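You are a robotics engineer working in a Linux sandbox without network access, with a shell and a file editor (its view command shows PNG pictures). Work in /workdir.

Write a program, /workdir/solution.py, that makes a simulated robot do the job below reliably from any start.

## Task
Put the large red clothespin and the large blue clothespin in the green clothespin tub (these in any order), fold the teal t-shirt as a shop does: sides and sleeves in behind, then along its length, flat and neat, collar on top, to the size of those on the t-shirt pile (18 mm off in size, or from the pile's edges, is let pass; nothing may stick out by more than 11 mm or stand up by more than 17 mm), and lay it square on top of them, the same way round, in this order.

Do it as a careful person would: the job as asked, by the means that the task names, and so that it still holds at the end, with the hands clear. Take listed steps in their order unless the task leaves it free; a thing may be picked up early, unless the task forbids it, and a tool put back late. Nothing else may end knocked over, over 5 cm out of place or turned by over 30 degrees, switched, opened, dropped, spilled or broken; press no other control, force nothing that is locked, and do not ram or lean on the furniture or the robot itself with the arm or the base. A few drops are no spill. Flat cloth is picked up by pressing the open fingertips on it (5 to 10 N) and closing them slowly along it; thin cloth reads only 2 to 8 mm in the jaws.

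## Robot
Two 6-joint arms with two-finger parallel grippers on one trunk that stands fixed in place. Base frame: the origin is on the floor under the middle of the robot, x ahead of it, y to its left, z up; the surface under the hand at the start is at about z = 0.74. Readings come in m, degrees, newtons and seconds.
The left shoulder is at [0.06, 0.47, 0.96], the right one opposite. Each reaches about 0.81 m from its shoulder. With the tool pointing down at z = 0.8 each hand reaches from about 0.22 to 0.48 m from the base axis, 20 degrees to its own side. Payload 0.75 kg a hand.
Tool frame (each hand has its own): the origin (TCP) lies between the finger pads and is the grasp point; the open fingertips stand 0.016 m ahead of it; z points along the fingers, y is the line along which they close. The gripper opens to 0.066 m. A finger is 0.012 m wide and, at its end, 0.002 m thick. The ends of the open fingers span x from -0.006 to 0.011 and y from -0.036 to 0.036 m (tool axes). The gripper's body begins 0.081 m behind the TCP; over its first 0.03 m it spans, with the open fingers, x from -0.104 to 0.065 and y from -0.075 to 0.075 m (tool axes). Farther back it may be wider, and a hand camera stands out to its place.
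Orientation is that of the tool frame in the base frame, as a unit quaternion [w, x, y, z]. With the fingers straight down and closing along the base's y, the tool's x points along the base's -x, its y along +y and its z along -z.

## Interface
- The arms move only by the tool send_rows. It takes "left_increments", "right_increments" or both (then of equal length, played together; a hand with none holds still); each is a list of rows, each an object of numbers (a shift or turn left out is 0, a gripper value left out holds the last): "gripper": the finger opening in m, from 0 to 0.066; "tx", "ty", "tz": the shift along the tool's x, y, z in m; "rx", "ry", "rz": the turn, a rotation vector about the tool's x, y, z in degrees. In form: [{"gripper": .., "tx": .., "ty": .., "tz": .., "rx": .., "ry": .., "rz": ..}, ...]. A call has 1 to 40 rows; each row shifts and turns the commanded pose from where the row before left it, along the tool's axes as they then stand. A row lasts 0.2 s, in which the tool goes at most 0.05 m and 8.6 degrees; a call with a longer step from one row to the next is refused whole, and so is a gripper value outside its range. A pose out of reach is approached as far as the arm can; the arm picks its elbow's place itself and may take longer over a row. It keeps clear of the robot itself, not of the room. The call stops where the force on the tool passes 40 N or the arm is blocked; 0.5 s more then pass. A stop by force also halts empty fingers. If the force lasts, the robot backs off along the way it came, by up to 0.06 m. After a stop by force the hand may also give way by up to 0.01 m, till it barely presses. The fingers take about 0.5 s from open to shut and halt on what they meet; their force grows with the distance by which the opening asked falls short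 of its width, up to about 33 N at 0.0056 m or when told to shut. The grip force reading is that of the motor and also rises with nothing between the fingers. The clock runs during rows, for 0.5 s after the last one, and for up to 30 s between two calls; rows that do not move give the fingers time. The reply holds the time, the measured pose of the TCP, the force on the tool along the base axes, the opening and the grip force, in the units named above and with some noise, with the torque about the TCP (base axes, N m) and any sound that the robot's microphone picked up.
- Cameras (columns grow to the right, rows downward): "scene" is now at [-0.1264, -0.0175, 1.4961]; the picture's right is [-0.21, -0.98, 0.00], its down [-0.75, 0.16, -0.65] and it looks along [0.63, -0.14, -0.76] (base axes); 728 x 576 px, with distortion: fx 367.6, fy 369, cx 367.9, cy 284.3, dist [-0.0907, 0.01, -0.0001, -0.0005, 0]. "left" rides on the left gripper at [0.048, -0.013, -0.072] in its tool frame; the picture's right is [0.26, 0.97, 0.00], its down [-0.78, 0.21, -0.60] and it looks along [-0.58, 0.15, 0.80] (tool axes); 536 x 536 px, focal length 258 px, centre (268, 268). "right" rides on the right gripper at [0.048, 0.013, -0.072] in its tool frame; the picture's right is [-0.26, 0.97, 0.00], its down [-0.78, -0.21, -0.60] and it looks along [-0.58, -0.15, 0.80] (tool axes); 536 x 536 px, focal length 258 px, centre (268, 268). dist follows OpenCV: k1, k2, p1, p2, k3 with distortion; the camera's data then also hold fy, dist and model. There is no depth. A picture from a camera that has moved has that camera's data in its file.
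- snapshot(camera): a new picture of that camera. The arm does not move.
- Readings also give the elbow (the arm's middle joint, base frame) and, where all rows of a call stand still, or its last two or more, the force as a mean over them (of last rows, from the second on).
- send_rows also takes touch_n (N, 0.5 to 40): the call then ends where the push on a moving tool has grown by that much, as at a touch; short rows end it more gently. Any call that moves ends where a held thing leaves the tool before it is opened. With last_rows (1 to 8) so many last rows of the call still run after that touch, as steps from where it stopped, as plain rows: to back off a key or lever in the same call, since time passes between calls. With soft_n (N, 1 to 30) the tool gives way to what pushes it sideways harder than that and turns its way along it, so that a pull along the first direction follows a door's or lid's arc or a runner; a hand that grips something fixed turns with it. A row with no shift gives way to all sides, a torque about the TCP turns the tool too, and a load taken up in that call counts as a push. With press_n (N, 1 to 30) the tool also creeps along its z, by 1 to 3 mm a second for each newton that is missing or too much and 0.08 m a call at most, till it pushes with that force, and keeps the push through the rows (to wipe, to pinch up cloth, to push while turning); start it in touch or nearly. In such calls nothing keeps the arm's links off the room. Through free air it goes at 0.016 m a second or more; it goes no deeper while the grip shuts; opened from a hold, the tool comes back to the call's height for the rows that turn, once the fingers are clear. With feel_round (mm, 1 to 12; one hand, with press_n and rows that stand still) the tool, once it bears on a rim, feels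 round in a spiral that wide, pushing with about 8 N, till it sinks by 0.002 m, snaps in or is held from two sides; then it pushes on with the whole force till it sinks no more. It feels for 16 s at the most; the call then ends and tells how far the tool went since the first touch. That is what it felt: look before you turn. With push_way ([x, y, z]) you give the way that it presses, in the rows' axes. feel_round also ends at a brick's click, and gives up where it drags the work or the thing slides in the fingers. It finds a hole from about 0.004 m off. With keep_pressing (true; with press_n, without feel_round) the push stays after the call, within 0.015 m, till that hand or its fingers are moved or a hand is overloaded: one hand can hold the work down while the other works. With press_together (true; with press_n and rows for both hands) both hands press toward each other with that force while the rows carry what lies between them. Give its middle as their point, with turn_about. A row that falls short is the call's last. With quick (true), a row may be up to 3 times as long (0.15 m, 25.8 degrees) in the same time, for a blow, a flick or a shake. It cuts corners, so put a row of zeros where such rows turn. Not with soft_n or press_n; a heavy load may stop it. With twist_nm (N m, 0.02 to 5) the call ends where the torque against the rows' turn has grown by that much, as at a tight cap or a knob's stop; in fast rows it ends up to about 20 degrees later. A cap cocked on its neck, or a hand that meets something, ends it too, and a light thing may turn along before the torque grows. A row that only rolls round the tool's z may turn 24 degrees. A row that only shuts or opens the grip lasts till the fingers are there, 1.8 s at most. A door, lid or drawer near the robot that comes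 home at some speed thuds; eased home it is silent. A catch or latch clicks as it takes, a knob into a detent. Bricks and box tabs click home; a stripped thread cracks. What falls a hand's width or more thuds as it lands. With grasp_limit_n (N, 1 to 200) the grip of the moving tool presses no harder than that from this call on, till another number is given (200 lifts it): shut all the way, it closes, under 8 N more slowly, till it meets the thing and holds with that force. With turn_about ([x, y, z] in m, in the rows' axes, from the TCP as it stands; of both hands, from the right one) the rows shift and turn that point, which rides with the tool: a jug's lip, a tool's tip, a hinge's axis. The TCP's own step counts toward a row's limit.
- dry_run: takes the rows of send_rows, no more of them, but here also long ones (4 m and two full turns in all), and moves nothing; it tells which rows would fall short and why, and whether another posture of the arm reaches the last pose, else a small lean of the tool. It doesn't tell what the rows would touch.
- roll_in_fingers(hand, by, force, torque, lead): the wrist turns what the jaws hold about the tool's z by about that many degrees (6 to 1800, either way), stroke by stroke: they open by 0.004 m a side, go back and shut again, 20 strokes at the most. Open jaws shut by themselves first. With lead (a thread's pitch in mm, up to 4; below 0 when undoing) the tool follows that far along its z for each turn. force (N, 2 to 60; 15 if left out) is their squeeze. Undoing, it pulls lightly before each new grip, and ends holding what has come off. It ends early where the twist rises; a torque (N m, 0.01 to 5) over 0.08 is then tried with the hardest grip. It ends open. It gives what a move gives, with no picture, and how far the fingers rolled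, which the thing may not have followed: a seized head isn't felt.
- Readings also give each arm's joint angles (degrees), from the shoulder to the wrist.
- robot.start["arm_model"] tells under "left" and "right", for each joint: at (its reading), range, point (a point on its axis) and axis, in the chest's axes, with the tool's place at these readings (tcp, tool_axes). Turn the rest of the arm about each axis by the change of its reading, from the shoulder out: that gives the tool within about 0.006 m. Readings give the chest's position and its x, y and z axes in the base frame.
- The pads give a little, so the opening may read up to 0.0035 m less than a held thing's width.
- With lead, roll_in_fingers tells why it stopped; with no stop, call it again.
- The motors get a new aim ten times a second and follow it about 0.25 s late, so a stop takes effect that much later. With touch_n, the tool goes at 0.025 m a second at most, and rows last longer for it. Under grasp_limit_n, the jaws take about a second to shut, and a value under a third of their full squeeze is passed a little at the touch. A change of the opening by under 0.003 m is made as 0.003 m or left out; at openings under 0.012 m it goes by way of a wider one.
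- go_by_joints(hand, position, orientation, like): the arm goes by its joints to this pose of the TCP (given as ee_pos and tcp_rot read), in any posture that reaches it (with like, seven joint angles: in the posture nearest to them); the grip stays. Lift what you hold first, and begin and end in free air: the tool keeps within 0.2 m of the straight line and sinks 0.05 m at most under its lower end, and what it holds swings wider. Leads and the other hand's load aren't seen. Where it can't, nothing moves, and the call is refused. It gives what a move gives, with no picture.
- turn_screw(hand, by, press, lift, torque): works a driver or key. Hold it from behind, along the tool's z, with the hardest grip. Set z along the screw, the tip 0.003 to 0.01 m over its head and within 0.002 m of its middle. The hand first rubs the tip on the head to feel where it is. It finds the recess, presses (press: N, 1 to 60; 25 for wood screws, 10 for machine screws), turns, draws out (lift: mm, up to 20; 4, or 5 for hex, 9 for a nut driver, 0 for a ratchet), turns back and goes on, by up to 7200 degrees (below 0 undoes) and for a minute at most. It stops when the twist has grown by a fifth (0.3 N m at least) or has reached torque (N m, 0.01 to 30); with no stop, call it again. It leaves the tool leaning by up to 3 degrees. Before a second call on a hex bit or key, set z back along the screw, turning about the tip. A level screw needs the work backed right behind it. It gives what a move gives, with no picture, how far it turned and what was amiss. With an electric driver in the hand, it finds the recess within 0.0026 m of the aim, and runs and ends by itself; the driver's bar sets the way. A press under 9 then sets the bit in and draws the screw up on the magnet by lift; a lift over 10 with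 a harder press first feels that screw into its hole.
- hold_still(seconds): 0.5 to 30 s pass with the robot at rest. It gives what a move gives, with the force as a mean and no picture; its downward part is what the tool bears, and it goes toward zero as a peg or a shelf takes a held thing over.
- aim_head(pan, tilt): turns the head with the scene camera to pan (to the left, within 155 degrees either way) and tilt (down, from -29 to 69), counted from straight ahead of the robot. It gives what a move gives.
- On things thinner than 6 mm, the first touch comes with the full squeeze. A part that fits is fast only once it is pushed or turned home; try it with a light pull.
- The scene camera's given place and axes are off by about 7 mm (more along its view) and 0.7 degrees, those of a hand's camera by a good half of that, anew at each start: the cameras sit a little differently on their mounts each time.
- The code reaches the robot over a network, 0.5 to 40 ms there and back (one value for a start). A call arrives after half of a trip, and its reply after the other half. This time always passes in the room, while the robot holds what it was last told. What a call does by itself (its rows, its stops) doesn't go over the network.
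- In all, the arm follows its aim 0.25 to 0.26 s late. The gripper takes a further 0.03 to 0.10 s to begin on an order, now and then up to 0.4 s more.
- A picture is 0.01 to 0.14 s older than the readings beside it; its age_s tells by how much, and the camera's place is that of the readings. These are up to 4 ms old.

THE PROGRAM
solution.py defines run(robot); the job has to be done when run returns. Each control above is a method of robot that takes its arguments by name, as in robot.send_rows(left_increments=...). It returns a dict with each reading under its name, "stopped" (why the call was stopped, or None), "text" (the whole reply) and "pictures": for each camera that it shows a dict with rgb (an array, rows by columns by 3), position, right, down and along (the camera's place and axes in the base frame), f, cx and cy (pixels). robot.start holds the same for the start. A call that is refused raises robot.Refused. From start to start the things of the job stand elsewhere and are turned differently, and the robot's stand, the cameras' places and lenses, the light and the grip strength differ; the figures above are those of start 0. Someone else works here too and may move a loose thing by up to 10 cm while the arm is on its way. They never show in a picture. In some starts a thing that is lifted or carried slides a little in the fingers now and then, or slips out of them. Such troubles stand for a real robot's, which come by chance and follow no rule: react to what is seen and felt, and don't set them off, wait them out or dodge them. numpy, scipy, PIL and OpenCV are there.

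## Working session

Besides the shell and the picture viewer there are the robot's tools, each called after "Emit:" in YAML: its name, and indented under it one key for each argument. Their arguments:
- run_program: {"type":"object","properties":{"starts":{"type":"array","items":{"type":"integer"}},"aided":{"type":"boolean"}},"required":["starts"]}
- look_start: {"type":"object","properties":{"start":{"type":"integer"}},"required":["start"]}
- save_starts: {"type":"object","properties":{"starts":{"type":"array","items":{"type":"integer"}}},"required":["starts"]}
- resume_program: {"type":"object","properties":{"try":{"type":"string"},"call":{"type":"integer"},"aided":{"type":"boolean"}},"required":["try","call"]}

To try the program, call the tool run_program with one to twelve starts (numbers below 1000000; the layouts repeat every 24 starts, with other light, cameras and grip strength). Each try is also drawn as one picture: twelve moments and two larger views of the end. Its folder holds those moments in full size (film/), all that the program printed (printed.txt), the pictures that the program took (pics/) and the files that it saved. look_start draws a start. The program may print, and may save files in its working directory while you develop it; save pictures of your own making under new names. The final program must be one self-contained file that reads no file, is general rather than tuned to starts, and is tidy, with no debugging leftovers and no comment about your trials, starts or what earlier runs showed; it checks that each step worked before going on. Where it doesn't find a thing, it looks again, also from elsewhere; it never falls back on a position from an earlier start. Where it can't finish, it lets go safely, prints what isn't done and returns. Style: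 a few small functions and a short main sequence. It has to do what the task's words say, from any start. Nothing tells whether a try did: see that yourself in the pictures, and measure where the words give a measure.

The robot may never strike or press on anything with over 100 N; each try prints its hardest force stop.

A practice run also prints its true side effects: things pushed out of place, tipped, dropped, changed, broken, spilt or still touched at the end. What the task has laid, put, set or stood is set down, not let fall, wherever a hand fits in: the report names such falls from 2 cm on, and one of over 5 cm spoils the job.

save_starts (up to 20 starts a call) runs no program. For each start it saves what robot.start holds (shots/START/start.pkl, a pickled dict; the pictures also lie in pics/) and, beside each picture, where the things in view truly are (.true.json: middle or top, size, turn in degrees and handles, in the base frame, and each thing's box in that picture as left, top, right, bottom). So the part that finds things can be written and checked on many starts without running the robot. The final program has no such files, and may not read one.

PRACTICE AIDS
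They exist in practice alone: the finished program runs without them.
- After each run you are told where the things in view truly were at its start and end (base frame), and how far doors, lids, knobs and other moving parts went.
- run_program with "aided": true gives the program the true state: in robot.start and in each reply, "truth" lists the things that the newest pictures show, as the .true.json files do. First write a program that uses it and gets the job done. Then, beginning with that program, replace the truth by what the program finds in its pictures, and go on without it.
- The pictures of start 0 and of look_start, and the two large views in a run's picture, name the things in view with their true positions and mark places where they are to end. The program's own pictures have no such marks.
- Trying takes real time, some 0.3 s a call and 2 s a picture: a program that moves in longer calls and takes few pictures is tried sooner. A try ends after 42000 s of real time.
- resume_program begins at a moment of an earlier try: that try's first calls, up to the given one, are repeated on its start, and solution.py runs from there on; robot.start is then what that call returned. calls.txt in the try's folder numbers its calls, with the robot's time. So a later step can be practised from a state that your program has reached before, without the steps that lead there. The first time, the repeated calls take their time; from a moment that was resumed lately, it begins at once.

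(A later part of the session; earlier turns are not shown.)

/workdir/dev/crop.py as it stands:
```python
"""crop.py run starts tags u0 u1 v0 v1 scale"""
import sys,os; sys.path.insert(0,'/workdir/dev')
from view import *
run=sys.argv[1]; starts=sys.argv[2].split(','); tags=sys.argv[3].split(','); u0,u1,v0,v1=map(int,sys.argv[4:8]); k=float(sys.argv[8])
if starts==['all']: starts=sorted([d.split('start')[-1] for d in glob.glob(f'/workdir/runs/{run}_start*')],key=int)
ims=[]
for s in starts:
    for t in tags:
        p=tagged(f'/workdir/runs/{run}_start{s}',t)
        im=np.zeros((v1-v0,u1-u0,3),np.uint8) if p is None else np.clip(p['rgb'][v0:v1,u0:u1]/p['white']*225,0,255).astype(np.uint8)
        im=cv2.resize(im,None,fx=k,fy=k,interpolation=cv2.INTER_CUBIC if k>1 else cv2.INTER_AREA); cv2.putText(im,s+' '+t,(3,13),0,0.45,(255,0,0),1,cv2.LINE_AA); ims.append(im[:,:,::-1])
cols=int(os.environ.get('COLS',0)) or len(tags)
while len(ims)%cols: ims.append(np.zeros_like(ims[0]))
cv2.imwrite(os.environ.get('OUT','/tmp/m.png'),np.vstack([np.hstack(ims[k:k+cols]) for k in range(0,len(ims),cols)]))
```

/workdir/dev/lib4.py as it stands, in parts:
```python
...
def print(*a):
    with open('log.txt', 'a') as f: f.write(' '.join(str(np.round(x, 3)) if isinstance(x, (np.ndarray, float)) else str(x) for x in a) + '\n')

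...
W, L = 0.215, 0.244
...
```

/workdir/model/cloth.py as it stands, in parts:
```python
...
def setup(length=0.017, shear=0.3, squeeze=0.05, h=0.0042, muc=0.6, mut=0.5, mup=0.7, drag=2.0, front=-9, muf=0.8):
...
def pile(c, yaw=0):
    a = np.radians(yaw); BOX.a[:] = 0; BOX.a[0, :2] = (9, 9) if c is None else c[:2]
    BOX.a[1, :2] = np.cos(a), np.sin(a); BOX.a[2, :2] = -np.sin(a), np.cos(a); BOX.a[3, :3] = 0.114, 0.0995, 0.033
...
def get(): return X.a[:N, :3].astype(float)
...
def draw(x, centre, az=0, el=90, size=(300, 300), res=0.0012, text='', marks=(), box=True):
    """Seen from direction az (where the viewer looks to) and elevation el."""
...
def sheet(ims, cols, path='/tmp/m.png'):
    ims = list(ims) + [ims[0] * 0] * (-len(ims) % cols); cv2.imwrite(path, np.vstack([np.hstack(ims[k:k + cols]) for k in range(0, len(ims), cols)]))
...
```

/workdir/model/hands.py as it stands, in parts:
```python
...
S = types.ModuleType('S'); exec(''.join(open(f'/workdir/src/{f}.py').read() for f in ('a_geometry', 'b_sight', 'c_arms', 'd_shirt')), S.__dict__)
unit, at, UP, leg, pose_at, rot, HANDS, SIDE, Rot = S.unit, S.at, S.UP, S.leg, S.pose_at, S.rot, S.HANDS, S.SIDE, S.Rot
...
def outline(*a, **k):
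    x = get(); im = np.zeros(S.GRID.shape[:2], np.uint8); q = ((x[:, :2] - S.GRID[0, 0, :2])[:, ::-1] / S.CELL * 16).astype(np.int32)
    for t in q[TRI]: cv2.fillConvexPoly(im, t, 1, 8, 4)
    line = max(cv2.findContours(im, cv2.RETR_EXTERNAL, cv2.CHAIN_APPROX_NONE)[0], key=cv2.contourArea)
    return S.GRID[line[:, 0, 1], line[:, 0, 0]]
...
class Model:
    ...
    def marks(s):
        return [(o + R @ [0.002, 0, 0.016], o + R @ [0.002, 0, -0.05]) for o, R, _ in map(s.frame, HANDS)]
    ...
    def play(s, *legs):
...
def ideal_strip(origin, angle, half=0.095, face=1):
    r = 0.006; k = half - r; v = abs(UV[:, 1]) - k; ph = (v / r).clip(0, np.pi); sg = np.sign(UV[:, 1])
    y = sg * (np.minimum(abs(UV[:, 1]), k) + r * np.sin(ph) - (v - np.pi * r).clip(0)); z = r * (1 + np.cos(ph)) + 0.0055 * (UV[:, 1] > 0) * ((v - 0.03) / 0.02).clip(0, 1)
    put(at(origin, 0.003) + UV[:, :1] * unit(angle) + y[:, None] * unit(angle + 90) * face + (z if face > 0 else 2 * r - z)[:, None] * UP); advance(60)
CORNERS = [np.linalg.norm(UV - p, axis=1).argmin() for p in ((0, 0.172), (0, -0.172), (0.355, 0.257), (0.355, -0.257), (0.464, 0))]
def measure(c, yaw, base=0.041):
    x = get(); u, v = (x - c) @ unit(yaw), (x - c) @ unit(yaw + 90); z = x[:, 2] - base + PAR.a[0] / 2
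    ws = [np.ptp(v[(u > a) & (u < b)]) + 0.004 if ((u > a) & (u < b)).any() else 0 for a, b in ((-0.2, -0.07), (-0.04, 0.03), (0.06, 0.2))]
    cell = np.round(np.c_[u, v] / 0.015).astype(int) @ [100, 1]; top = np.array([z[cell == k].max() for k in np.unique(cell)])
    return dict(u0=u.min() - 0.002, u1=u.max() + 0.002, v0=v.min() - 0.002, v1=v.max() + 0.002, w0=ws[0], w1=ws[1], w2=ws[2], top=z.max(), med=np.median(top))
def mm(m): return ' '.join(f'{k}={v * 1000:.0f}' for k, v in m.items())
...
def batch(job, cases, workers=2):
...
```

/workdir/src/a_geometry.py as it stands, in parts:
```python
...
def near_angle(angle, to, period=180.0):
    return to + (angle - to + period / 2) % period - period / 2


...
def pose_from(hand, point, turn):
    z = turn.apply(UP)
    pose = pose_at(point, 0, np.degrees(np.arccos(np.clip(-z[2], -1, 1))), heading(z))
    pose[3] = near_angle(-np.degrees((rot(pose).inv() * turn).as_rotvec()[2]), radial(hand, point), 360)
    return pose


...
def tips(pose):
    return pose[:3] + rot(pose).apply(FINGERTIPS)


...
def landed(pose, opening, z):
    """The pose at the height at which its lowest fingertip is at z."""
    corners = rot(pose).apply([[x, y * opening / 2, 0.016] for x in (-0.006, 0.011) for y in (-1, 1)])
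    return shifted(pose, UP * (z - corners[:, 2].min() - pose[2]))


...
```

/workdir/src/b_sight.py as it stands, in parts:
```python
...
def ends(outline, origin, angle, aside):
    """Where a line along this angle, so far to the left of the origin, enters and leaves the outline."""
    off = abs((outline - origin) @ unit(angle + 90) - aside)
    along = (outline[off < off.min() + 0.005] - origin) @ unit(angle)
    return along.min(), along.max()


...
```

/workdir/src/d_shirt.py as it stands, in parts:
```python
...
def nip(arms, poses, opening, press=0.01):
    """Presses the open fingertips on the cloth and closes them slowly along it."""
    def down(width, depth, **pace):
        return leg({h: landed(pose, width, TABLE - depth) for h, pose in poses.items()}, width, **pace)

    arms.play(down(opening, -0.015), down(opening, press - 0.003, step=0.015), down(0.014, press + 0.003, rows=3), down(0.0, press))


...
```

```bash
cd /workdir && for s in 0 1 4 5 15 16; do echo == $s; awk '/snap scene strip/{f=1} f' runs/020_start$s/log.txt | grep -v '!!' | grep -E -B2 'snap scene (Mup|Mhang|end|strip)' | grep -v '^--' | cut -c1-215; done
```

```text
== 0
#49 snap scene strip own=[[0.436, 0.352, 0.742], [0.352, 0.349, 0.742], [0.459, 0.002, 0.741], [0.344, -0.027, 0.745]] neck=[0.395, -0.118, 0.742] open=0.53 top=0.767 
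#74 t=163.6 r=1117 r [0.301 0.111 1.015] [-3 35 15] err=[  1   1 -18] F=[-1.0, -1.4, -5.0] w=0.0044
gap 0.153 0.151
#75 snap scene Mup own=[[0.477, 0.148, 0.775], [0.307, 0.146, 0.792], [0.376, 0.122, 0.81], [0.39, 0.118, 0.83]] neck=[0.389, 0.087, 0.778] open=0.12 top=1.024 
#79 t=169.3 r=1199 r [ 0.475 -0.09   1.059] [96 -5 29] err=[  3   4 -11] F=[16.2, 11.2, 4.7] w=0.0038
tighten 0.177 0.17
#80 snap scene Mhang own=[[0.434, 0.11, 0.814], [0.451, -0.099, 0.825], [0.467, -0.032, 0.836], [0.454, 0.011, 0.869]] neck=[0.481, 0.012, 0.814] open=0.12 top=1.059 
#86 t=193.4 r=1522 l [0.328 0.496 0.998] [ 0  0 -1] err=[-2 -4 -2] F=[-4.7, -1.2, -3.4] w=0.0238
#86 t=193.4 r=1522 r [ 0.328 -0.496  0.996] [ 0 -1  1] err=[-2  4 -4] F=[-5.8, 0.6, -2.6] w=0.0244
#87 snap scene end own=[[0.485, -0.122, 0.788], [0.528, -0.364, 0.752], [0.535, -0.304, 0.782], [0.463, -0.249, 0.794]] neck=[0.528, -0.23, 0.783] open=0.33 top=0.813 [[0.282, -0.193, 0.787], [0.331, -0.386, 0.8], [
== 1
#49 snap scene strip own=[[0.431, 0.358, 0.742], [0.351, 0.349, 0.742], [0.457, 0.004, 0.741], [0.348, -0.024, 0.751]] neck=[0.392, -0.119, 0.742] open=0.53 top=0.764 
#71 t=160.2 r=1066 r [0.319 0.109 1.016] [-3 35 15] err=[  2   1 -17] F=[0.4, -2.0, -5.8] w=0.007
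gap 0.139 0.135
#72 snap scene Mup own=[[0.444, 0.133, 0.783], [0.354, 0.14, 0.784], [0.368, 0.135, 0.853], [0.368, 0.101, 0.861]] neck=[0.391, 0.1, 0.791] open=0.09 top=1.027 
#76 t=165.7 r=1174 r [ 0.466 -0.079  1.06 ] [96 -5 29] err=[ -4   8 -10] F=[11.6, 11.0, 3.0] w=0.0067
tighten 0.163 0.151
#77 snap scene Mhang own=[[0.435, 0.052, 0.827], [0.447, -0.053, 0.824], [0.446, -0.027, 0.893], [0.476, -0.018, 0.904]] neck=[0.476, -0.004, 0.836] open=0.09 top=1.071 
#88 t=194.1 r=1571 l [0.327 0.497 0.997] [ 0  0 -1] err=[-3 -3 -3] F=[-5.8, 0.0, -4.1] w=0.0242
#88 t=194.1 r=1571 r [ 0.327 -0.495  0.996] [0 0 1] err=[-3  5 -4] F=[-6.0, 1.3, -4.3] w=0.0238
#89 snap scene end own=[[0.489, -0.166, 0.795], [0.535, -0.296, 0.792], [0.474, -0.28, 0.787], [0.444, -0.256, 0.796]] neck=[0.511, -0.237, 0.787] open=0.3 top=0.818 [[0.271, -0.2, 0.81], [0.319, -0.393, 0.801], [0.
== 4
#58 snap scene strip own=[[0.43, 0.321, 0.741], [0.333, 0.343, 0.742], [0.42, 0.018, 0.741], [0.38, -0.07, 0.751]] neck=[0.378, -0.131, 0.742] open=0.55 top=0.763 
#73 t=160.6 r=1082 r [0.301 0.097 1.014] [-3 39  9] err=[  4   1 -19] F=[0.3, -2.7, -4.6] w=0.007
gap 0.166 0.162
#74 snap scene Mup own=[[0.501, 0.106, 0.799], [0.316, 0.138, 0.79], [0.393, 0.117, 0.854], [0.417, 0.096, 0.826]] neck=[0.372, 0.08, 0.79] open=0.11 top=1.03 
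#78 t=166.3 r=1175 r [ 0.477 -0.096  1.064] [99 -6 29] err=[ 0  4 -5] F=[11.3, 8.0, 4.8] w=0.0069
tighten 0.19 0.182
#79 snap scene Mhang own=[[0.435, 0.107, 0.837], [0.448, -0.107, 0.819], [0.449, -0.002, 0.876], [0.444, 0.031, 0.868]] neck=[0.475, -0.003, 0.829] open=0.11 top=1.064 
#85 t=180.9 r=1359 l [0.328 0.496 0.997] [ 0  0 -1] err=[-2 -4 -3] F=[-5.1, -1.5, -2.2] w=0.0238
#85 t=180.9 r=1359 r [ 0.327 -0.5    0.996] [0 0 1] err=[-3  0 -4] F=[-6.5, -0.8, -3.7] w=0.0237
#86 snap scene end own=[[0.423, -0.135, 0.76], [0.518, -0.367, 0.78], [0.45, -0.256, 0.789], [0.418, -0.203, 0.789]] neck=[0.478, -0.235, 0.788] open=0.31 top=0.811 [[0.237, -0.211, 0.785], [0.296, -0.398, 0.792], [
== 5
#49 snap scene strip own=[[0.425, 0.371, 0.742], [0.359, 0.359, 0.742], [0.444, 0.025, 0.741], [0.342, -0.011, 0.746]] neck=[0.4, -0.107, 0.742] open=0.51 top=0.761 
#70 t=162.5 r=1056 r [0.312 0.117 1.02 ] [-3 33 19] err=[ -3   2 -13] F=[4.2, 17.5, 2.3] w=0.0062
gap 0.147 0.15
#71 snap scene Mup own=[[0.489, 0.148, 0.785], [0.354, 0.129, 0.777], [0.398, 0.138, 0.851], [0.39, 0.112, 0.84]] neck=[0.356, 0.095, 0.797] open=0.1 top=1.024 
#75 t=168.2 r=1155 r [ 0.463 -0.082  1.062] [96 -4 30] err=[-6  9 -8] F=[14.3, 13.4, 5.9] w=0.0059
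tighten 0.171 0.153
#76 snap scene Mhang own=[[0.439, 0.103, 0.827], [0.459, -0.057, 0.813], [0.452, -0.01, 0.882], [0.459, 0.003, 0.882]] neck=[0.474, -0.028, 0.84] open=0.09 top=1.07 
#87 t=191.2 r=1517 l [0.328 0.497 0.999] [0 0 0] err=[-3 -3 -1] F=[-6.5, -0.6, -2.5] w=0.024
#87 t=191.2 r=1517 r [ 0.325 -0.497  0.996] [1 0 1] err=[-5  3 -3] F=[-6.2, 1.0, -3.2] w=0.024
#88 snap scene end own=[[0.518, -0.113, 0.787], [0.554, -0.315, 0.793], [0.502, -0.264, 0.796], [0.486, -0.245, 0.794]] neck=[0.534, -0.267, 0.794] open=0.31 top=0.814 [[0.299, -0.178, 0.795], [0.328, -0.365, 0.802]
== 15
#49 snap scene strip own=[[0.426, 0.351, 0.741], [0.303, 0.35, 0.742], [0.411, 0.02, 0.741], [0.355, -0.033, 0.752]] neck=[0.372, -0.107, 0.744] open=0.51 top=0.769 
#72 t=164.9 r=1035 r [0.311 0.117 1.016] [ 1 34 18] err=[ -4   2 -17] F=[-1.1, -2.4, -5.6] w=0.0049
gap 0.136 0.139
#73 snap scene Mup own=[[0.477, 0.124, 0.788], [0.292, 0.145, 0.792], [0.39, 0.134, 0.828], [0.395, 0.101, 0.832]] neck=[0.368, 0.095, 0.79] open=0.12 top=1.022 
#77 t=170.6 r=1143 r [ 0.475 -0.083  1.069] [102  -3  30] err=[-1  1 -1] F=[-1.6, 0.1, -0.2] w=0.0049
tighten 0.16 0.154
#78 snap scene Mhang own=[[0.434, 0.074, 0.82], [0.471, -0.108, 0.837], [0.448, -0.014, 0.867], [0.471, 0.0, 0.869]] neck=[0.49, -0.033, 0.833] open=0.11 top=1.069 
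#89 t=195.6 r=1514 l [0.324 0.495 0.999] [ 0  0 -1] err=[-6 -5 -1] F=[-5.6, -1.1, -2.2] w=0.0243
#89 t=195.6 r=1514 r [ 0.326 -0.497  0.993] [1 0 1] err=[-4  3 -7] F=[-6.6, 1.5, -3.0] w=0.0239
#90 snap scene end own=[[0.424, -0.142, 0.789], [0.504, -0.323, 0.774], [0.451, -0.231, 0.787], [0.408, -0.219, 0.797]] neck=[0.46, -0.227, 0.789] open=0.3 top=0.82 [[0.224, -0.225, 0.806], [0.298, -0.392, 0.786], [
== 16
#49 snap scene strip own=[[0.403, 0.352, 0.742], [0.392, 0.326, 0.742], [0.42, 0.009, 0.741], [0.342, -0.024, 0.756]] neck=[0.39, -0.118, 0.742] open=0.53 top=0.777 
#81 t=160.8 r=1095 r [0.291 0.12  1.015] [-1 38 17] err=[  1  -2 -18] F=[0.8, -0.6, -5.8] w=0.0049
gap 0.16 0.16
#82 snap scene Mup own=[[0.448, 0.166, 0.812], [0.363, 0.137, 0.784], [0.367, 0.126, 0.865], [0.36, 0.108, 0.861]] neck=[0.368, 0.089, 0.779] open=0.12 top=1.034 
#86 t=166.3 r=1177 r [ 0.468 -0.091  1.062] [97 -5 29] err=[-4  6 -8] F=[10.7, 8.9, 3.3] w=0.0046
tighten 0.184 0.178
#87 snap scene Mhang own=[[0.416, 0.074, 0.862], [0.441, -0.067, 0.829], [0.464, -0.036, 0.911], [0.473, -0.001, 0.912]] neck=[0.49, -0.008, 0.831] open=0.13 top=1.084 
#93 t=185.3 r=1437 l [0.325 0.498 0.995] [ 0  0 -1] err=[-5 -2 -5] F=[-5.9, -1.7, -1.5] w=0.0244
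#93 t=185.3 r=1437 r [ 0.326 -0.496  0.996] [1 0 1] err=[-4  4 -4] F=[-5.3, 2.0, -2.6] w=0.0235
#94 snap scene end own=[[0.419, -0.165, 0.783], [0.475, -0.305, 0.785], [0.41, -0.297, 0.791], [0.4, -0.231, 0.795]] neck=[0.478, -0.248, 0.808] open=0.32 top=0.827 [[0.221, -0.175, 0.79], [0.265, -0.388, 0.8], [0.4
```

```bash
cd /workdir/model && cat > mh.py <<'EOF'
"""M-hang in a plain frame: strip along +x, hem at x = 0.3, middle line y = 0."""
from hands import *
S.strain=lambda *a:-1
def hp(h,p,out,pitch=0,twist=0):
    R=Rot.from_euler('xyz',[-SIDE[h]*out,-pitch,twist],degrees=True)*rot(pose_at(p,-90*SIDE[h]))
    q=S.pose_from(h,p-R.apply(S.FINGERTIPS),R); q[3]=S.near_angle(q[3],-90*SIDE[h],360); return q
two=lambda v: dict(zip(HANDS,v if isinstance(v,(tuple,list)) else (v,v)))
def grab(A,inset=0.042,lean=14,bite=0.062,du=0,upper=0.247):
    o=outline(); m=o[:,0].max()-upper; lo,hi=S.ends(o,at([m,0],0),90,0); I,L,U=two(inset),two(lean),two(du)
    for h,e in (('right',lo+I['right']),('left',hi-I['left'])):
        p=hp(h,np.array([m+U[h],e,0.74]),L[h]); A.play(leg({h:S.landed(p,bite,0.8)},bite)); S.nip(A,{h:p},bite)
    return {h:S.tips(A.aim[h]) for h in HANDS}
def hang(A,T,lean,out,wider=0.012,z=0.28):
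    m=(T['left']+T['right'])/2; span=T['left'][1]-T['right'][1]; L,O=two(lean),two(out)
    def hold(p,zz,k=1,pitch=0,step=0.03): return leg({h:hp(h,at(p,0.74+zz)+[0,SIDE[h]*(span+wider*k)/2,0],L[h]+(O[h]-L[h])*k,pitch) for h in HANDS},step=step)
    A.play(hold(m,0.08,0.5,step=0.02),hold(m,z),leg(HANDS,rows=2)); return m,hold
def lay(A,m,hold,pitch=35):
    A.play(hold(m,0.315)); c=at(m,0)-[0.133,0,0]; pile(c,0)
    over=lambda al,hh,pt,step=0.022: hold(c+[al-0.122,0,0],0.041+hh,1,pt*pitch/35,step)
    A.play(over(0.255,0.235,0),over(0.235,0.2,5),over(0.17,0.145,15),over(0.09,0.08,28),over(0.03,0.035,35),over(0.008,0.018,35,0.015))
    A.play(leg(HANDS,0.024,rows=3),leg(HANDS,rows=2)); return c
EOF
cat > t2.py <<'EOF'
from mh import *
def job(case):
    setup(**case); ideal_strip([0.3,0],0,0.104); x0=get(); A=Model()
    T=grab(A,0.02,14,0.06); m,hold=hang(A,T,14,(25,35),0.004); x=get(); mk=A.marks()
    ims=[draw(x,at(m,0.16),az,10,(260,250),0.0013,str(list(case.values())),mk) for az in (0,90)]
    c=lay(A,m,hold); r=measure(c,0); ims+=[draw(get(),c,0,90,(260,250),0.0013)]
    print(case,'strip',np.round(x0[:,2].max(),3),(x0[CORNERS,1]*1000).astype(int),'hang',(x[CORNERS,1]*1000).astype(int),((0.28-x[CORNERS,2])*1000).astype(int),mm(r)); return ims
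cases=[dict(length=l,shear=s,squeeze=q) for l in (0.02,0.026) for s,q in ((1,1),(1,0.05),(0.3,0.3),(0.1,0.05),(0.03,0.05))]
sheet(sum(batch(job,cases),[]),6)
EOF
export OMP_NUM_THREADS=1 OPENBLAS_NUM_THREADS=1; time python3 t2.py
```

```text
{'length': 0.02, 'shear': 1, 'squeeze': 1} strip 0.023 [ 42 -43 -40  40   0] hang [ 58 -42  -6 -11  -2] [212 208 116 114 204] u0=-144 u1=108 v0=-115 v1=126 w0=226 w1=228 w2=241 top=40 med=22
{'length': 0.02, 'shear': 0.3, 'squeeze': 0.3} strip 0.021 [ 42 -43 -39  40   0] hang [ 56 -43 -12  23   1] [213 210 124 113 206] u0=-140 u1=112 v0=-120 v1=119 w0=218 w1=234 w2=240 top=36 med=17
{'length': 0.02, 'shear': 0.03, 'squeeze': 0.05} strip 0.016 [ 43 -43 -39  40   0] hang [ 53 -56  11  -7   0] [216 215 154 151 218] u0=-137 u1=119 v0=-125 v1=125 w0=215 w1=246 w2=249 top=26 med=16
{'length': 0.026, 'shear': 1, 'squeeze': 0.05} strip 0.019 [ 43 -43 -38  39   0] hang [ 44 -44  -2   6   0] [211 210 129 124 207] u0=-136 u1=113 v0=-117 v1=122 w0=215 w1=234 w2=240 top=29 med=17
{'length': 0.026, 'shear': 0.1, 'squeeze': 0.05} strip 0.018 [ 43 -43 -39  39   0] hang [ 48 -45   0   8   0] [213 211 139 133 212] u0=-135 u1=115 v0=-119 v1=126 w0=214 w1=238 w2=244 top=30 med=17
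{'length': 0.02, 'shear': 1, 'squeeze': 0.05} strip 0.016 [ 42 -43 -38  40   0] hang [ 48 -60   1  -2   0] [211 211 131 130 207] u0=-139 u1=112 v0=-123 v1=124 w0=216 w1=240 w2=246 top=27 med=17
{'length': 0.02, 'shear': 0.1, 'squeeze': 0.05} strip 0.016 [ 43 -43 -39  40   0] hang [ 53 -55   5  -2   0] [213 213 143 140 212] u0=-138 u1=115 v0=-123 v1=125 w0=214 w1=244 w2=248 top=27 med=17
{'length': 0.026, 'shear': 1, 'squeeze': 1} strip 0.028 [ 43 -43 -40  40   0] hang [ 49 -21 -36  -3   0] [212 205  97 107 205] u0=-145 u1=108 v0=-109 v1=111 w0=214 w1=211 w2=217 top=54 med=28
{'length': 0.026, 'shear': 0.3, 'squeeze': 0.3} strip 0.026 [ 43 -43 -39  40   0] hang [ 52 -41 -22  27   1] [213 211 117 113 206] u0=-150 u1=105 v0=-107 v1=122 w0=212 w1=220 w2=228 top=43 med=21
{'length': 0.026, 'shear': 0.03, 'squeeze': 0.05} strip 0.018 [ 43 -43 -39  39   0] hang [ 50 -49   3   5   0] [215 213 148 143 217] u0=-133 u1=118 v0=-121 v1=125 w0=213 w1=240 w2=245 top=30 med=17
real	0m28.109s
user	0m0.405s
sys	0m0.056s
```

```bash
cd /workdir && OUT=/tmp/m1.png COLS=6 python3 dev/crop.py 020 0,1,4,5,15,16 Mhang,Mup,over0 270 470 170 400 1.3
```

```text
(no output)
```

```bash
cd /workdir; cat src/a_geometry.py src/b_sight.py
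```

```text
"""Puts the clothespins in their tub, then spreads the t-shirt, folds it and lays it on the pile.

A pose is [x, y, z, yaw, lean along x, lean along y], in m and degrees; with no lean the fingers point down.
A shirt's frame has its origin in the middle of the hem, u toward the collar and v across.
"""
import re
from contextlib import suppress

import cv2
import numpy as np
from scipy.spatial import cKDTree
from scipy.spatial.transform import Rotation as Rot

TABLE, PILE_TOP = 0.74, 0.781
BODY_WIDTH, SHIRT_LENGTH = 0.345, 0.485
PILE_LENGTH, PILE_WIDTH = 0.244, 0.215
# The shirt with its sides folded in: half its width, its direction, and how far in from its edges it is held.
HALF_STRIP, STRIP_ANGLE, INSET, BITE = 0.095, -80, 0.042, 0.062
HANDS = ('left', 'right')
SIDE = {'left': 1, 'right': -1}
OTHER = {'left': 'right', 'right': 'left'}
SHOULDER = {h: np.array([0.06, 0.47 * s, 0.96]) for h, s in SIDE.items()}
DOWN = Rot.from_matrix(np.diag([-1.0, 1.0, -1.0]))
UP = np.array([0.0, 0.0, 1.0])
FINGERTIPS = np.array([0.002, 0.0, 0.016])
# Lowest hue, highest hue and least saturation.
COLOURS = {'red': (-15, 12, 0.3), 'orange': (14, 27, 0.42), 'green': (110, 155, 0.33),
           'teal': (162, 203, 0.22), 'blue': (212, 240, 0.33)}
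# Length, width, foot and top of the rigid things, by their colour.
THINGS = {'red': (0.084, 0.018, 0.745, 0.753), 'blue': (0.084, 0.018, 0.745, 0.753),
          'green': (0.124, 0.094, 0.744, 0.778)}
CELL = 0.002
GRID = np.stack(np.meshgrid(np.arange(0.1, 1.0, CELL), np.arange(-1.0, 0.75, CELL), [0.0], indexing='ij'), -1)[:, :, 0]


class Miss(Exception):
    """A step did not work."""


def need(condition, what):
    if not condition:
        raise Miss(what)


# ---------------------------------------------------------------- geometry

def unit(angle):
    return np.array([np.cos(np.radians(angle)), np.sin(np.radians(angle)), 0.0])


def heading(vector):
    return np.degrees(np.arctan2(vector[1], vector[0]))


def near_angle(angle, to, period=180.0):
    return to + (angle - to + period / 2) % period - period / 2


def at(point, z):
    return np.array([point[0], point[1], z], float)


def apart(p, q):
    return np.hypot(p[0] - q[0], p[1] - q[1])


def radial(hand, point):
    return heading(at(point, 0) - SHOULDER[hand])


def rot(pose):
    return Rot.from_rotvec([pose[5], -pose[4], 0], degrees=True) * Rot.from_euler('z', pose[3], degrees=True) * DOWN


def pose_at(point, yaw, lean=0.0, toward=0.0):
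    return np.array([*point, yaw, *(lean * unit(toward))[:2]], float)


def pose_from(hand, point, turn):
    z = turn.apply(UP)
    pose = pose_at(point, 0, np.degrees(np.arccos(np.clip(-z[2], -1, 1))), heading(z))
    pose[3] = near_angle(-np.degrees((rot(pose).inv() * turn).as_rotvec()[2]), radial(hand, point), 360)
    return pose


def shifted(pose, by):
    return pose + np.array([*by, 0, 0, 0])


def tips(pose):
    return pose[:3] + rot(pose).apply(FINGERTIPS)


def tips_over(pose, point):
    return shifted(pose, at(point, 0) - at(tips(pose), 0))


def landed(pose, opening, z):
    """The pose at the height at which its lowest fingertip is at z."""
    corners = rot(pose).apply([[x, y * opening / 2, 0.016] for x in (-0.006, 0.011) for y in (-1, 1)])
    return shifted(pose, UP * (z - corners[:, 2].min() - pose[2]))


def strain(hand, pose):
    """Above zero where the wrist is out of reach or the upper arm would lie too low."""
    wrist = pose[:3] - rot(pose).apply(UP * 0.2) - SHOULDER[hand]
    far = np.linalg.norm(wrist)
    upper_arm = np.arcsin(wrist[2] / far) + np.arccos(min((far ** 2 + 0.0035) / (0.6116 * far), 1))
    return max(far - 0.588, (np.radians(11) - upper_arm) * 0.05)


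def moved(hand, pose, by=(0, 0, 0), toward=None):
    """The shifted pose, leaning as much more as its reach takes."""
    pose = shifted(pose, by)
    degree = pose_at([0, 0, 0], 0, 1, radial(hand, pose) if toward is None else toward)
    while strain(hand, pose) > max(0, strain(hand, pose + degree)):
        pose = pose + degree
    return pose


def reach(hand, point, yaw=None, lean=0.0, toward=None):
    toward = radial(hand, point) if toward is None else toward
    return moved(hand, pose_at(point, radial(hand, point) if yaw is None else yaw, lean, toward), toward=toward)


def pair(middle, span, angle, z, yaws=None, lean=0):
    """Both hands on a level line that points from the right one to the left one at this angle."""
    return {h: reach(h, at(at(middle, 0) + unit(angle) * s * span / 2, z), yaws and yaws[h], lean)
            for h, s in SIDE.items()}


def straddling(hand, point, angle, out, pitch, cost):
    """The fingertips on a point, closing along angle and leaning out and back, as nearly as the wrist allows."""
    give = np.stack(np.meshgrid(np.arange(-30, 73, 3), np.arange(-39, 55, 3), np.arange(-20, 21, 5)), -1).reshape(-1, 3)
    tries = give[np.argsort(np.linalg.norm(give * cost, axis=1))] + [out, pitch, angle]
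    yaw = -90 * SIDE[hand]
    for some in np.split(tries, [30, 600]):
        turns = Rot.from_euler('xyz', some * [-SIDE[hand], -1, 1], degrees=True) * rot(pose_at(point, yaw))
        wrist = point - turns.apply(UP * 0.216) - SHOULDER[hand]
        far, way = np.linalg.norm(wrist, axis=1), np.arctan2(wrist[:, 1], wrist[:, 0])
        slope = np.arcsin(wrist[:, 2] / far) - np.arccos(np.minimum((far ** 2 - 0.0035) / (0.6 * far), 1))
        forearm = Rot.from_euler('ZY', np.c_[way, -np.pi / 2 - slope]) * DOWN
        roll, bend, twist = (forearm.inv() * turns).as_euler('ZYZ', degrees=True).T
        fits = (far < 0.588) & (turns.apply(UP)[:, 2] < -0.1) & (abs(roll) < 105)
        fits &= (bend * np.cos(np.radians(roll)) > 12) | (bend > 42)
        fits &= abs(near_angle(-twist, angle + yaw - np.degrees(way), 360)) < 166
        for i in np.flatnonzero(fits):
            pose = pose_from(hand, point - turns[i].apply(FINGERTIPS), turns[i])
            if strain(hand, pose) <= 0:
                return pose
    return reach(hand, point, angle + yaw)


# ---------------------------------------------------------------- pictures

def white_of(rgb):
    least = rgb.min(2)
    return np.median(rgb[least >= np.percentile(least, 95)], axis=0).astype(np.float32)


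def project(pic, points):
    rays = np.asarray(points, float) - pic['position']
    depth = np.maximum(rays @ pic['along'], 1e-3)
    x, y = rays @ pic['right'] / depth, rays @ pic['down'] / depth
    k1, k2, p1, p2, k3 = pic.get('dist', np.zeros(5))
    r2 = np.minimum(x * x + y * y, 4.0)
    gain = 1 + r2 * (k1 + r2 * (k2 + r2 * k3))
    x, y = x * gain + 2 * p1 * x * y + p2 * (r2 + 2 * x * x), y * gain + 2 * p2 * x * y + p1 * (r2 + 2 * y * y)
    return np.stack([pic['cx'] + pic['f'] * x, pic['cy'] + pic.get('fy', pic['f']) * y], -1)


def view_of(pic, points):
    """The white-balanced colours that the picture shows at a grid of points."""
    pixels = project(pic, points).astype(np.float32)
    return cv2.remap(pic['rgb'].astype(np.float32) / pic['white'], pixels[..., 0], pixels[..., 1], cv2.INTER_LINEAR)


def square(half, step):
    steps = np.arange(-half, half + 1) * step
    return np.stack(np.meshgrid(steps, steps, [0.0], indexing='ij'), -1)[:, :, 0]


def signs(pic, points, colour):
    """1 where the points have this colour, -1 where they show the bare table and 0 where something else is seen."""
    low, high, least = COLOURS[colour]
    hue, sat, val = cv2.split(cv2.cvtColor(cv2.GaussianBlur(view_of(pic, points), (0, 0), 0.8), cv2.COLOR_RGB2HSV))
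    coloured = ((hue - low) % 360 < high - low) & (sat > least) & (val > 0.08)
    return np.where(coloured, 1, -1 * ((val > 0.3) & (sat <= least))).astype(np.float32)


def table_edges(pic):
    """The x of the table's front edge and the y of its left edge."""
    view = view_of(pic, GRID + UP * TABLE)
    white = (view.min(2) > 0.6) & (view.min(2) > 0.8 * view.max(2))
    front = np.argmax(white[:, abs(GRID[0, :, 1] + 0.1) < 0.4].mean(1) > 0.3)
    left = np.flatnonzero(white[front + 10:front + 200].mean(0) > 0.3).max(initial=0)
    return GRID[front, 0, 0], GRID[0, left, 1]


def footprint(pic, colour, points):
    """The signs of a rigid thing's colour, with its gaps filled and its height taken out."""
    _, width, *heights = THINGS[colour]
    brush = cv2.getStructuringElement(cv2.MORPH_ELLIPSE, (2 * int(width / 4 / CELL) + 1,) * 2)
    layers = [signs(pic, points + UP * z, colour) for z in heights]
    return np.minimum(*(np.where(cv2.morphologyEx(layer.clip(0), cv2.MORPH_CLOSE, brush), 1, layer) for layer in layers))


def beyond(cells, colour, yaw):
    """How far the cells lie outside a rigid thing that stands in their middle."""
    length, width = THINGS[colour][:2]
    return np.maximum(abs(cells @ unit(yaw)) - length / 2, abs(cells @ unit(yaw + 90)) - width / 2)


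def locate(pic, colour, points):
    """Middle and yaw of the rigid thing of this colour, or None: a rectangle is fitted to what is seen of it."""
    seen = footprint(pic, colour, points)

    def fit(yaw):
        out = beyond(square(45, CELL), colour, yaw)
        inside, around = (np.float32(band / band.sum()) for band in (abs(out + 0.006) < 0.006, abs(out - 0.006) < 0.006))
        score = cv2.filter2D(seen, -1, inside - around) * (cv2.filter2D(seen.clip(0), -1, inside) > 0.3)
        return score.max() / 2, yaw, score.argmax()

    rough = max(map(fit, range(-90, 90, 12)))[1]
    score, yaw, cell = max(map(fit, range(rough - 8, rough + 9, 2)))
    return (points.reshape(-1, 3)[cell], yaw) if score > 0.4 else None


def in_tub(pic, tub, colour):
    cells = square(50, CELL)
    return (signs(pic, at(tub[0], 0.756) + cells, colour)[beyond(cells, 'green', tub[1]) < -0.004] > 0).sum() > 50


def offset(scene, close, point, colour):
    """How far from its place in the scene picture a hand's camera finds what lies round this point."""
    wide, narrow = signs(scene, point + square(65, 0.001), colour), signs(close, point + square(40, 0.001), colour)
    weight = np.exp(-(square(40, 1) ** 2).sum(2) / 1250).astype(np.float32)
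    score = cv2.matchTemplate(cv2.GaussianBlur(wide, (0, 0), 2), narrow * weight, cv2.TM_CCORR)
    score /= (abs(narrow) * weight).sum() + 1
    best = (score - 1e-4 * (square(25, 1) ** 2).sum(2)).argmax()
    return -square(25, 0.001).reshape(-1, 3)[best] * (score.flat[best] > 0.7)


def mount_error(pic, pose, opening):
    """How far a hand's camera sits from its given place, told from where it sees the open fingertips."""
    rgb = cv2.GaussianBlur(pic['rgb'].astype(np.float32), (0, 0), 1.0) / white_of(pic['rgb'])
    dark = ((rgb.max(2) < 0.36) & (np.ptp(rgb, axis=2) < 0.06)).astype(np.uint8)
    labels = cv2.connectedComponents(cv2.morphologyEx(dark, cv2.MORPH_OPEN, np.ones((3, 3))))[1]
    rows, columns = np.nonzero(np.isin(labels, labels[400][labels[400] > 0]))
    if not len(rows):
        return np.zeros(3)
    terms, shifts = [], []
    for side in (-1, 1):
        end = pose[:3] + rot(pose).apply([0.0066, side * (opening / 2 + 0.0011), 0.016])
        pixel = project(pic, end)
        score = np.where(np.hypot(columns - pixel[0], rows - pixel[1]) < 35, -rows - side * 0.6 * columns, -1e4)
        apex = score > score.max() - 1.5
        terms += [[-pic['f'], 0, pixel[0] - pic['cx']], [0, -pic['f'], pixel[1] - pic['cy']]]
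        shifts += list(([columns[apex].mean(), rows[apex].mean()] - pixel) * ((end - pic['position']) @ pic['along']))
    error, misfit = np.linalg.lstsq(terms, shifts, rcond=None)[:2]
    return error if misfit[0] < 0.16 else np.zeros(3)


# ---------------------------------------------------------------- the shirt's outline

def cloth(pic, z=TABLE + 0.004, colour='teal', points=GRID):
    """The outline of the largest cloth of this colour, taken to lie at this height."""
    mask = (signs(pic, points + UP * z, colour) > 0).astype(np.uint8)
    line = max(cv2.findContours(mask, cv2.RETR_EXTERNAL, cv2.CHAIN_APPROX_NONE)[0], key=cv2.contourArea, default=[])
    need(len(line) > 100, f'the {colour} t-shirt is not seen')
    return points[line[:, 0, 1], line[:, 0, 0]]


def box(outline):
    """Middle and yaw of the rectangle round a folded shirt whose collar points away from the robot."""
    middle, _, angle = cv2.minAreaRect(outline[:, :2].astype(np.float32))
    return at(middle, 0), near_angle(angle, 0, 90)


def tip(outline, angle, depth=0.01):
    along = outline @ unit(angle)
    return outline[along > along.max() - depth].mean(0)


def inward(point, outline, by):
    way = outline.mean(0) - point
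    return point + way / np.linalg.norm(way) * by


def ends(outline, origin, angle, aside):
    """Where a line along this angle, so far to the left of the origin, enters and leaves the outline."""
    off = abs((outline - origin) @ unit(angle + 90) - aside)
    along = (outline[off < off.min() + 0.005] - origin) @ unit(angle)
    return along.min(), along.max()


def hem_angle(outline):
    """The direction from hem to collar and how badly the outline's end there fits an open hem."""
    tree = cKDTree(outline)
    shape = np.array([(0, v) for v in np.linspace(-1, 1, 11)] + [(u, v) for u in np.linspace(0.03, 0.15, 5) for v in (-1, 1)])

    def misfit(angle):
        u, v = unit(angle), unit(angle + 90)
        start = np.percentile(outline @ u, 5)
        across = outline[outline @ u < start + 0.1] @ v
        origin = u * start + v * (across.max() + across.min()) / 2
        return tree.query(origin + shape[:, :1] * u + shape[:, 1:] * v * 0.168)[0].mean()

    angle = min(range(-270, 90, 3), key=misfit)
    return angle, misfit(angle)


def side_line(outline, angle, side, low=0.04, high=0.19):
    """The hem end and the direction of the shirt's left (1) or right (-1) edge, as seen from the hem."""
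    for _ in range(3):
        u, v = outline @ unit(angle), outline @ unit(angle + 90)
        start = np.percentile(u, 6)
        band = (u > start + low) & (u < start + high)
        need(band.any(), 'the t-shirt has no straight edge')
        band &= side * (v - (v[band].max() + v[band].min()) / 2) > 0
        angle += np.degrees(np.polyfit(u[band], v[band], 1)[0])
    return unit(angle) * np.percentile(outline @ unit(angle), 6) + unit(angle + 90) * np.median(outline[band] @ unit(angle + 90)), angle


def collar(outline, origin, angle):
    """The middle between the collar's two points, or None where they do not stand out."""
    u, v = (outline - origin) @ unit(angle), (outline - origin) @ unit(angle + 90)
    sides = [outline[(s * v > 0.025) & (s * v < 0.085) & (u > SHIRT_LENGTH - 0.03)] for s in (1, -1)]
    if not all(map(len, sides)):
        return None
    a, b = (tip(side, angle, 0.003) for side in sides)
    middle = (a + b) / 2
    notch = (middle - origin) @ unit(angle) - ends(outline, origin, angle, (middle - origin) @ unit(angle + 90))[1]
    return middle if 0.085 < apart(a, b) < 0.13 and notch > 0.007 and abs((a - b) @ unit(angle)) < 0.025 else None


def front_rib(pic, neck, angle):
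    """How much darker than the chest the arc is on which the collar's rib lies on the front."""
    arc = np.radians(np.linspace(-55, 55, 23))[:, None]
    radii = np.r_[np.linspace(-0.013, -0.003, 6), np.linspace(0.004, 0.018, 6)]

    def contrast(depth, aside):
        u, v = -(depth + radii) * np.cos(arc), aside + (0.064 + radii) * np.sin(arc)
        grey = view_of(pic, at(neck, TABLE + 0.005) + u[..., None] * unit(angle) + v[..., None] * unit(angle + 90))[..., 1]
        return np.median(1 - grey[:, :6].mean(1) / grey[:, 6:].mean(1))

    return max(contrast(depth, aside) for depth in np.arange(0.066, 0.086, 0.003) for aside in (-0.005, 0, 0.005))
```

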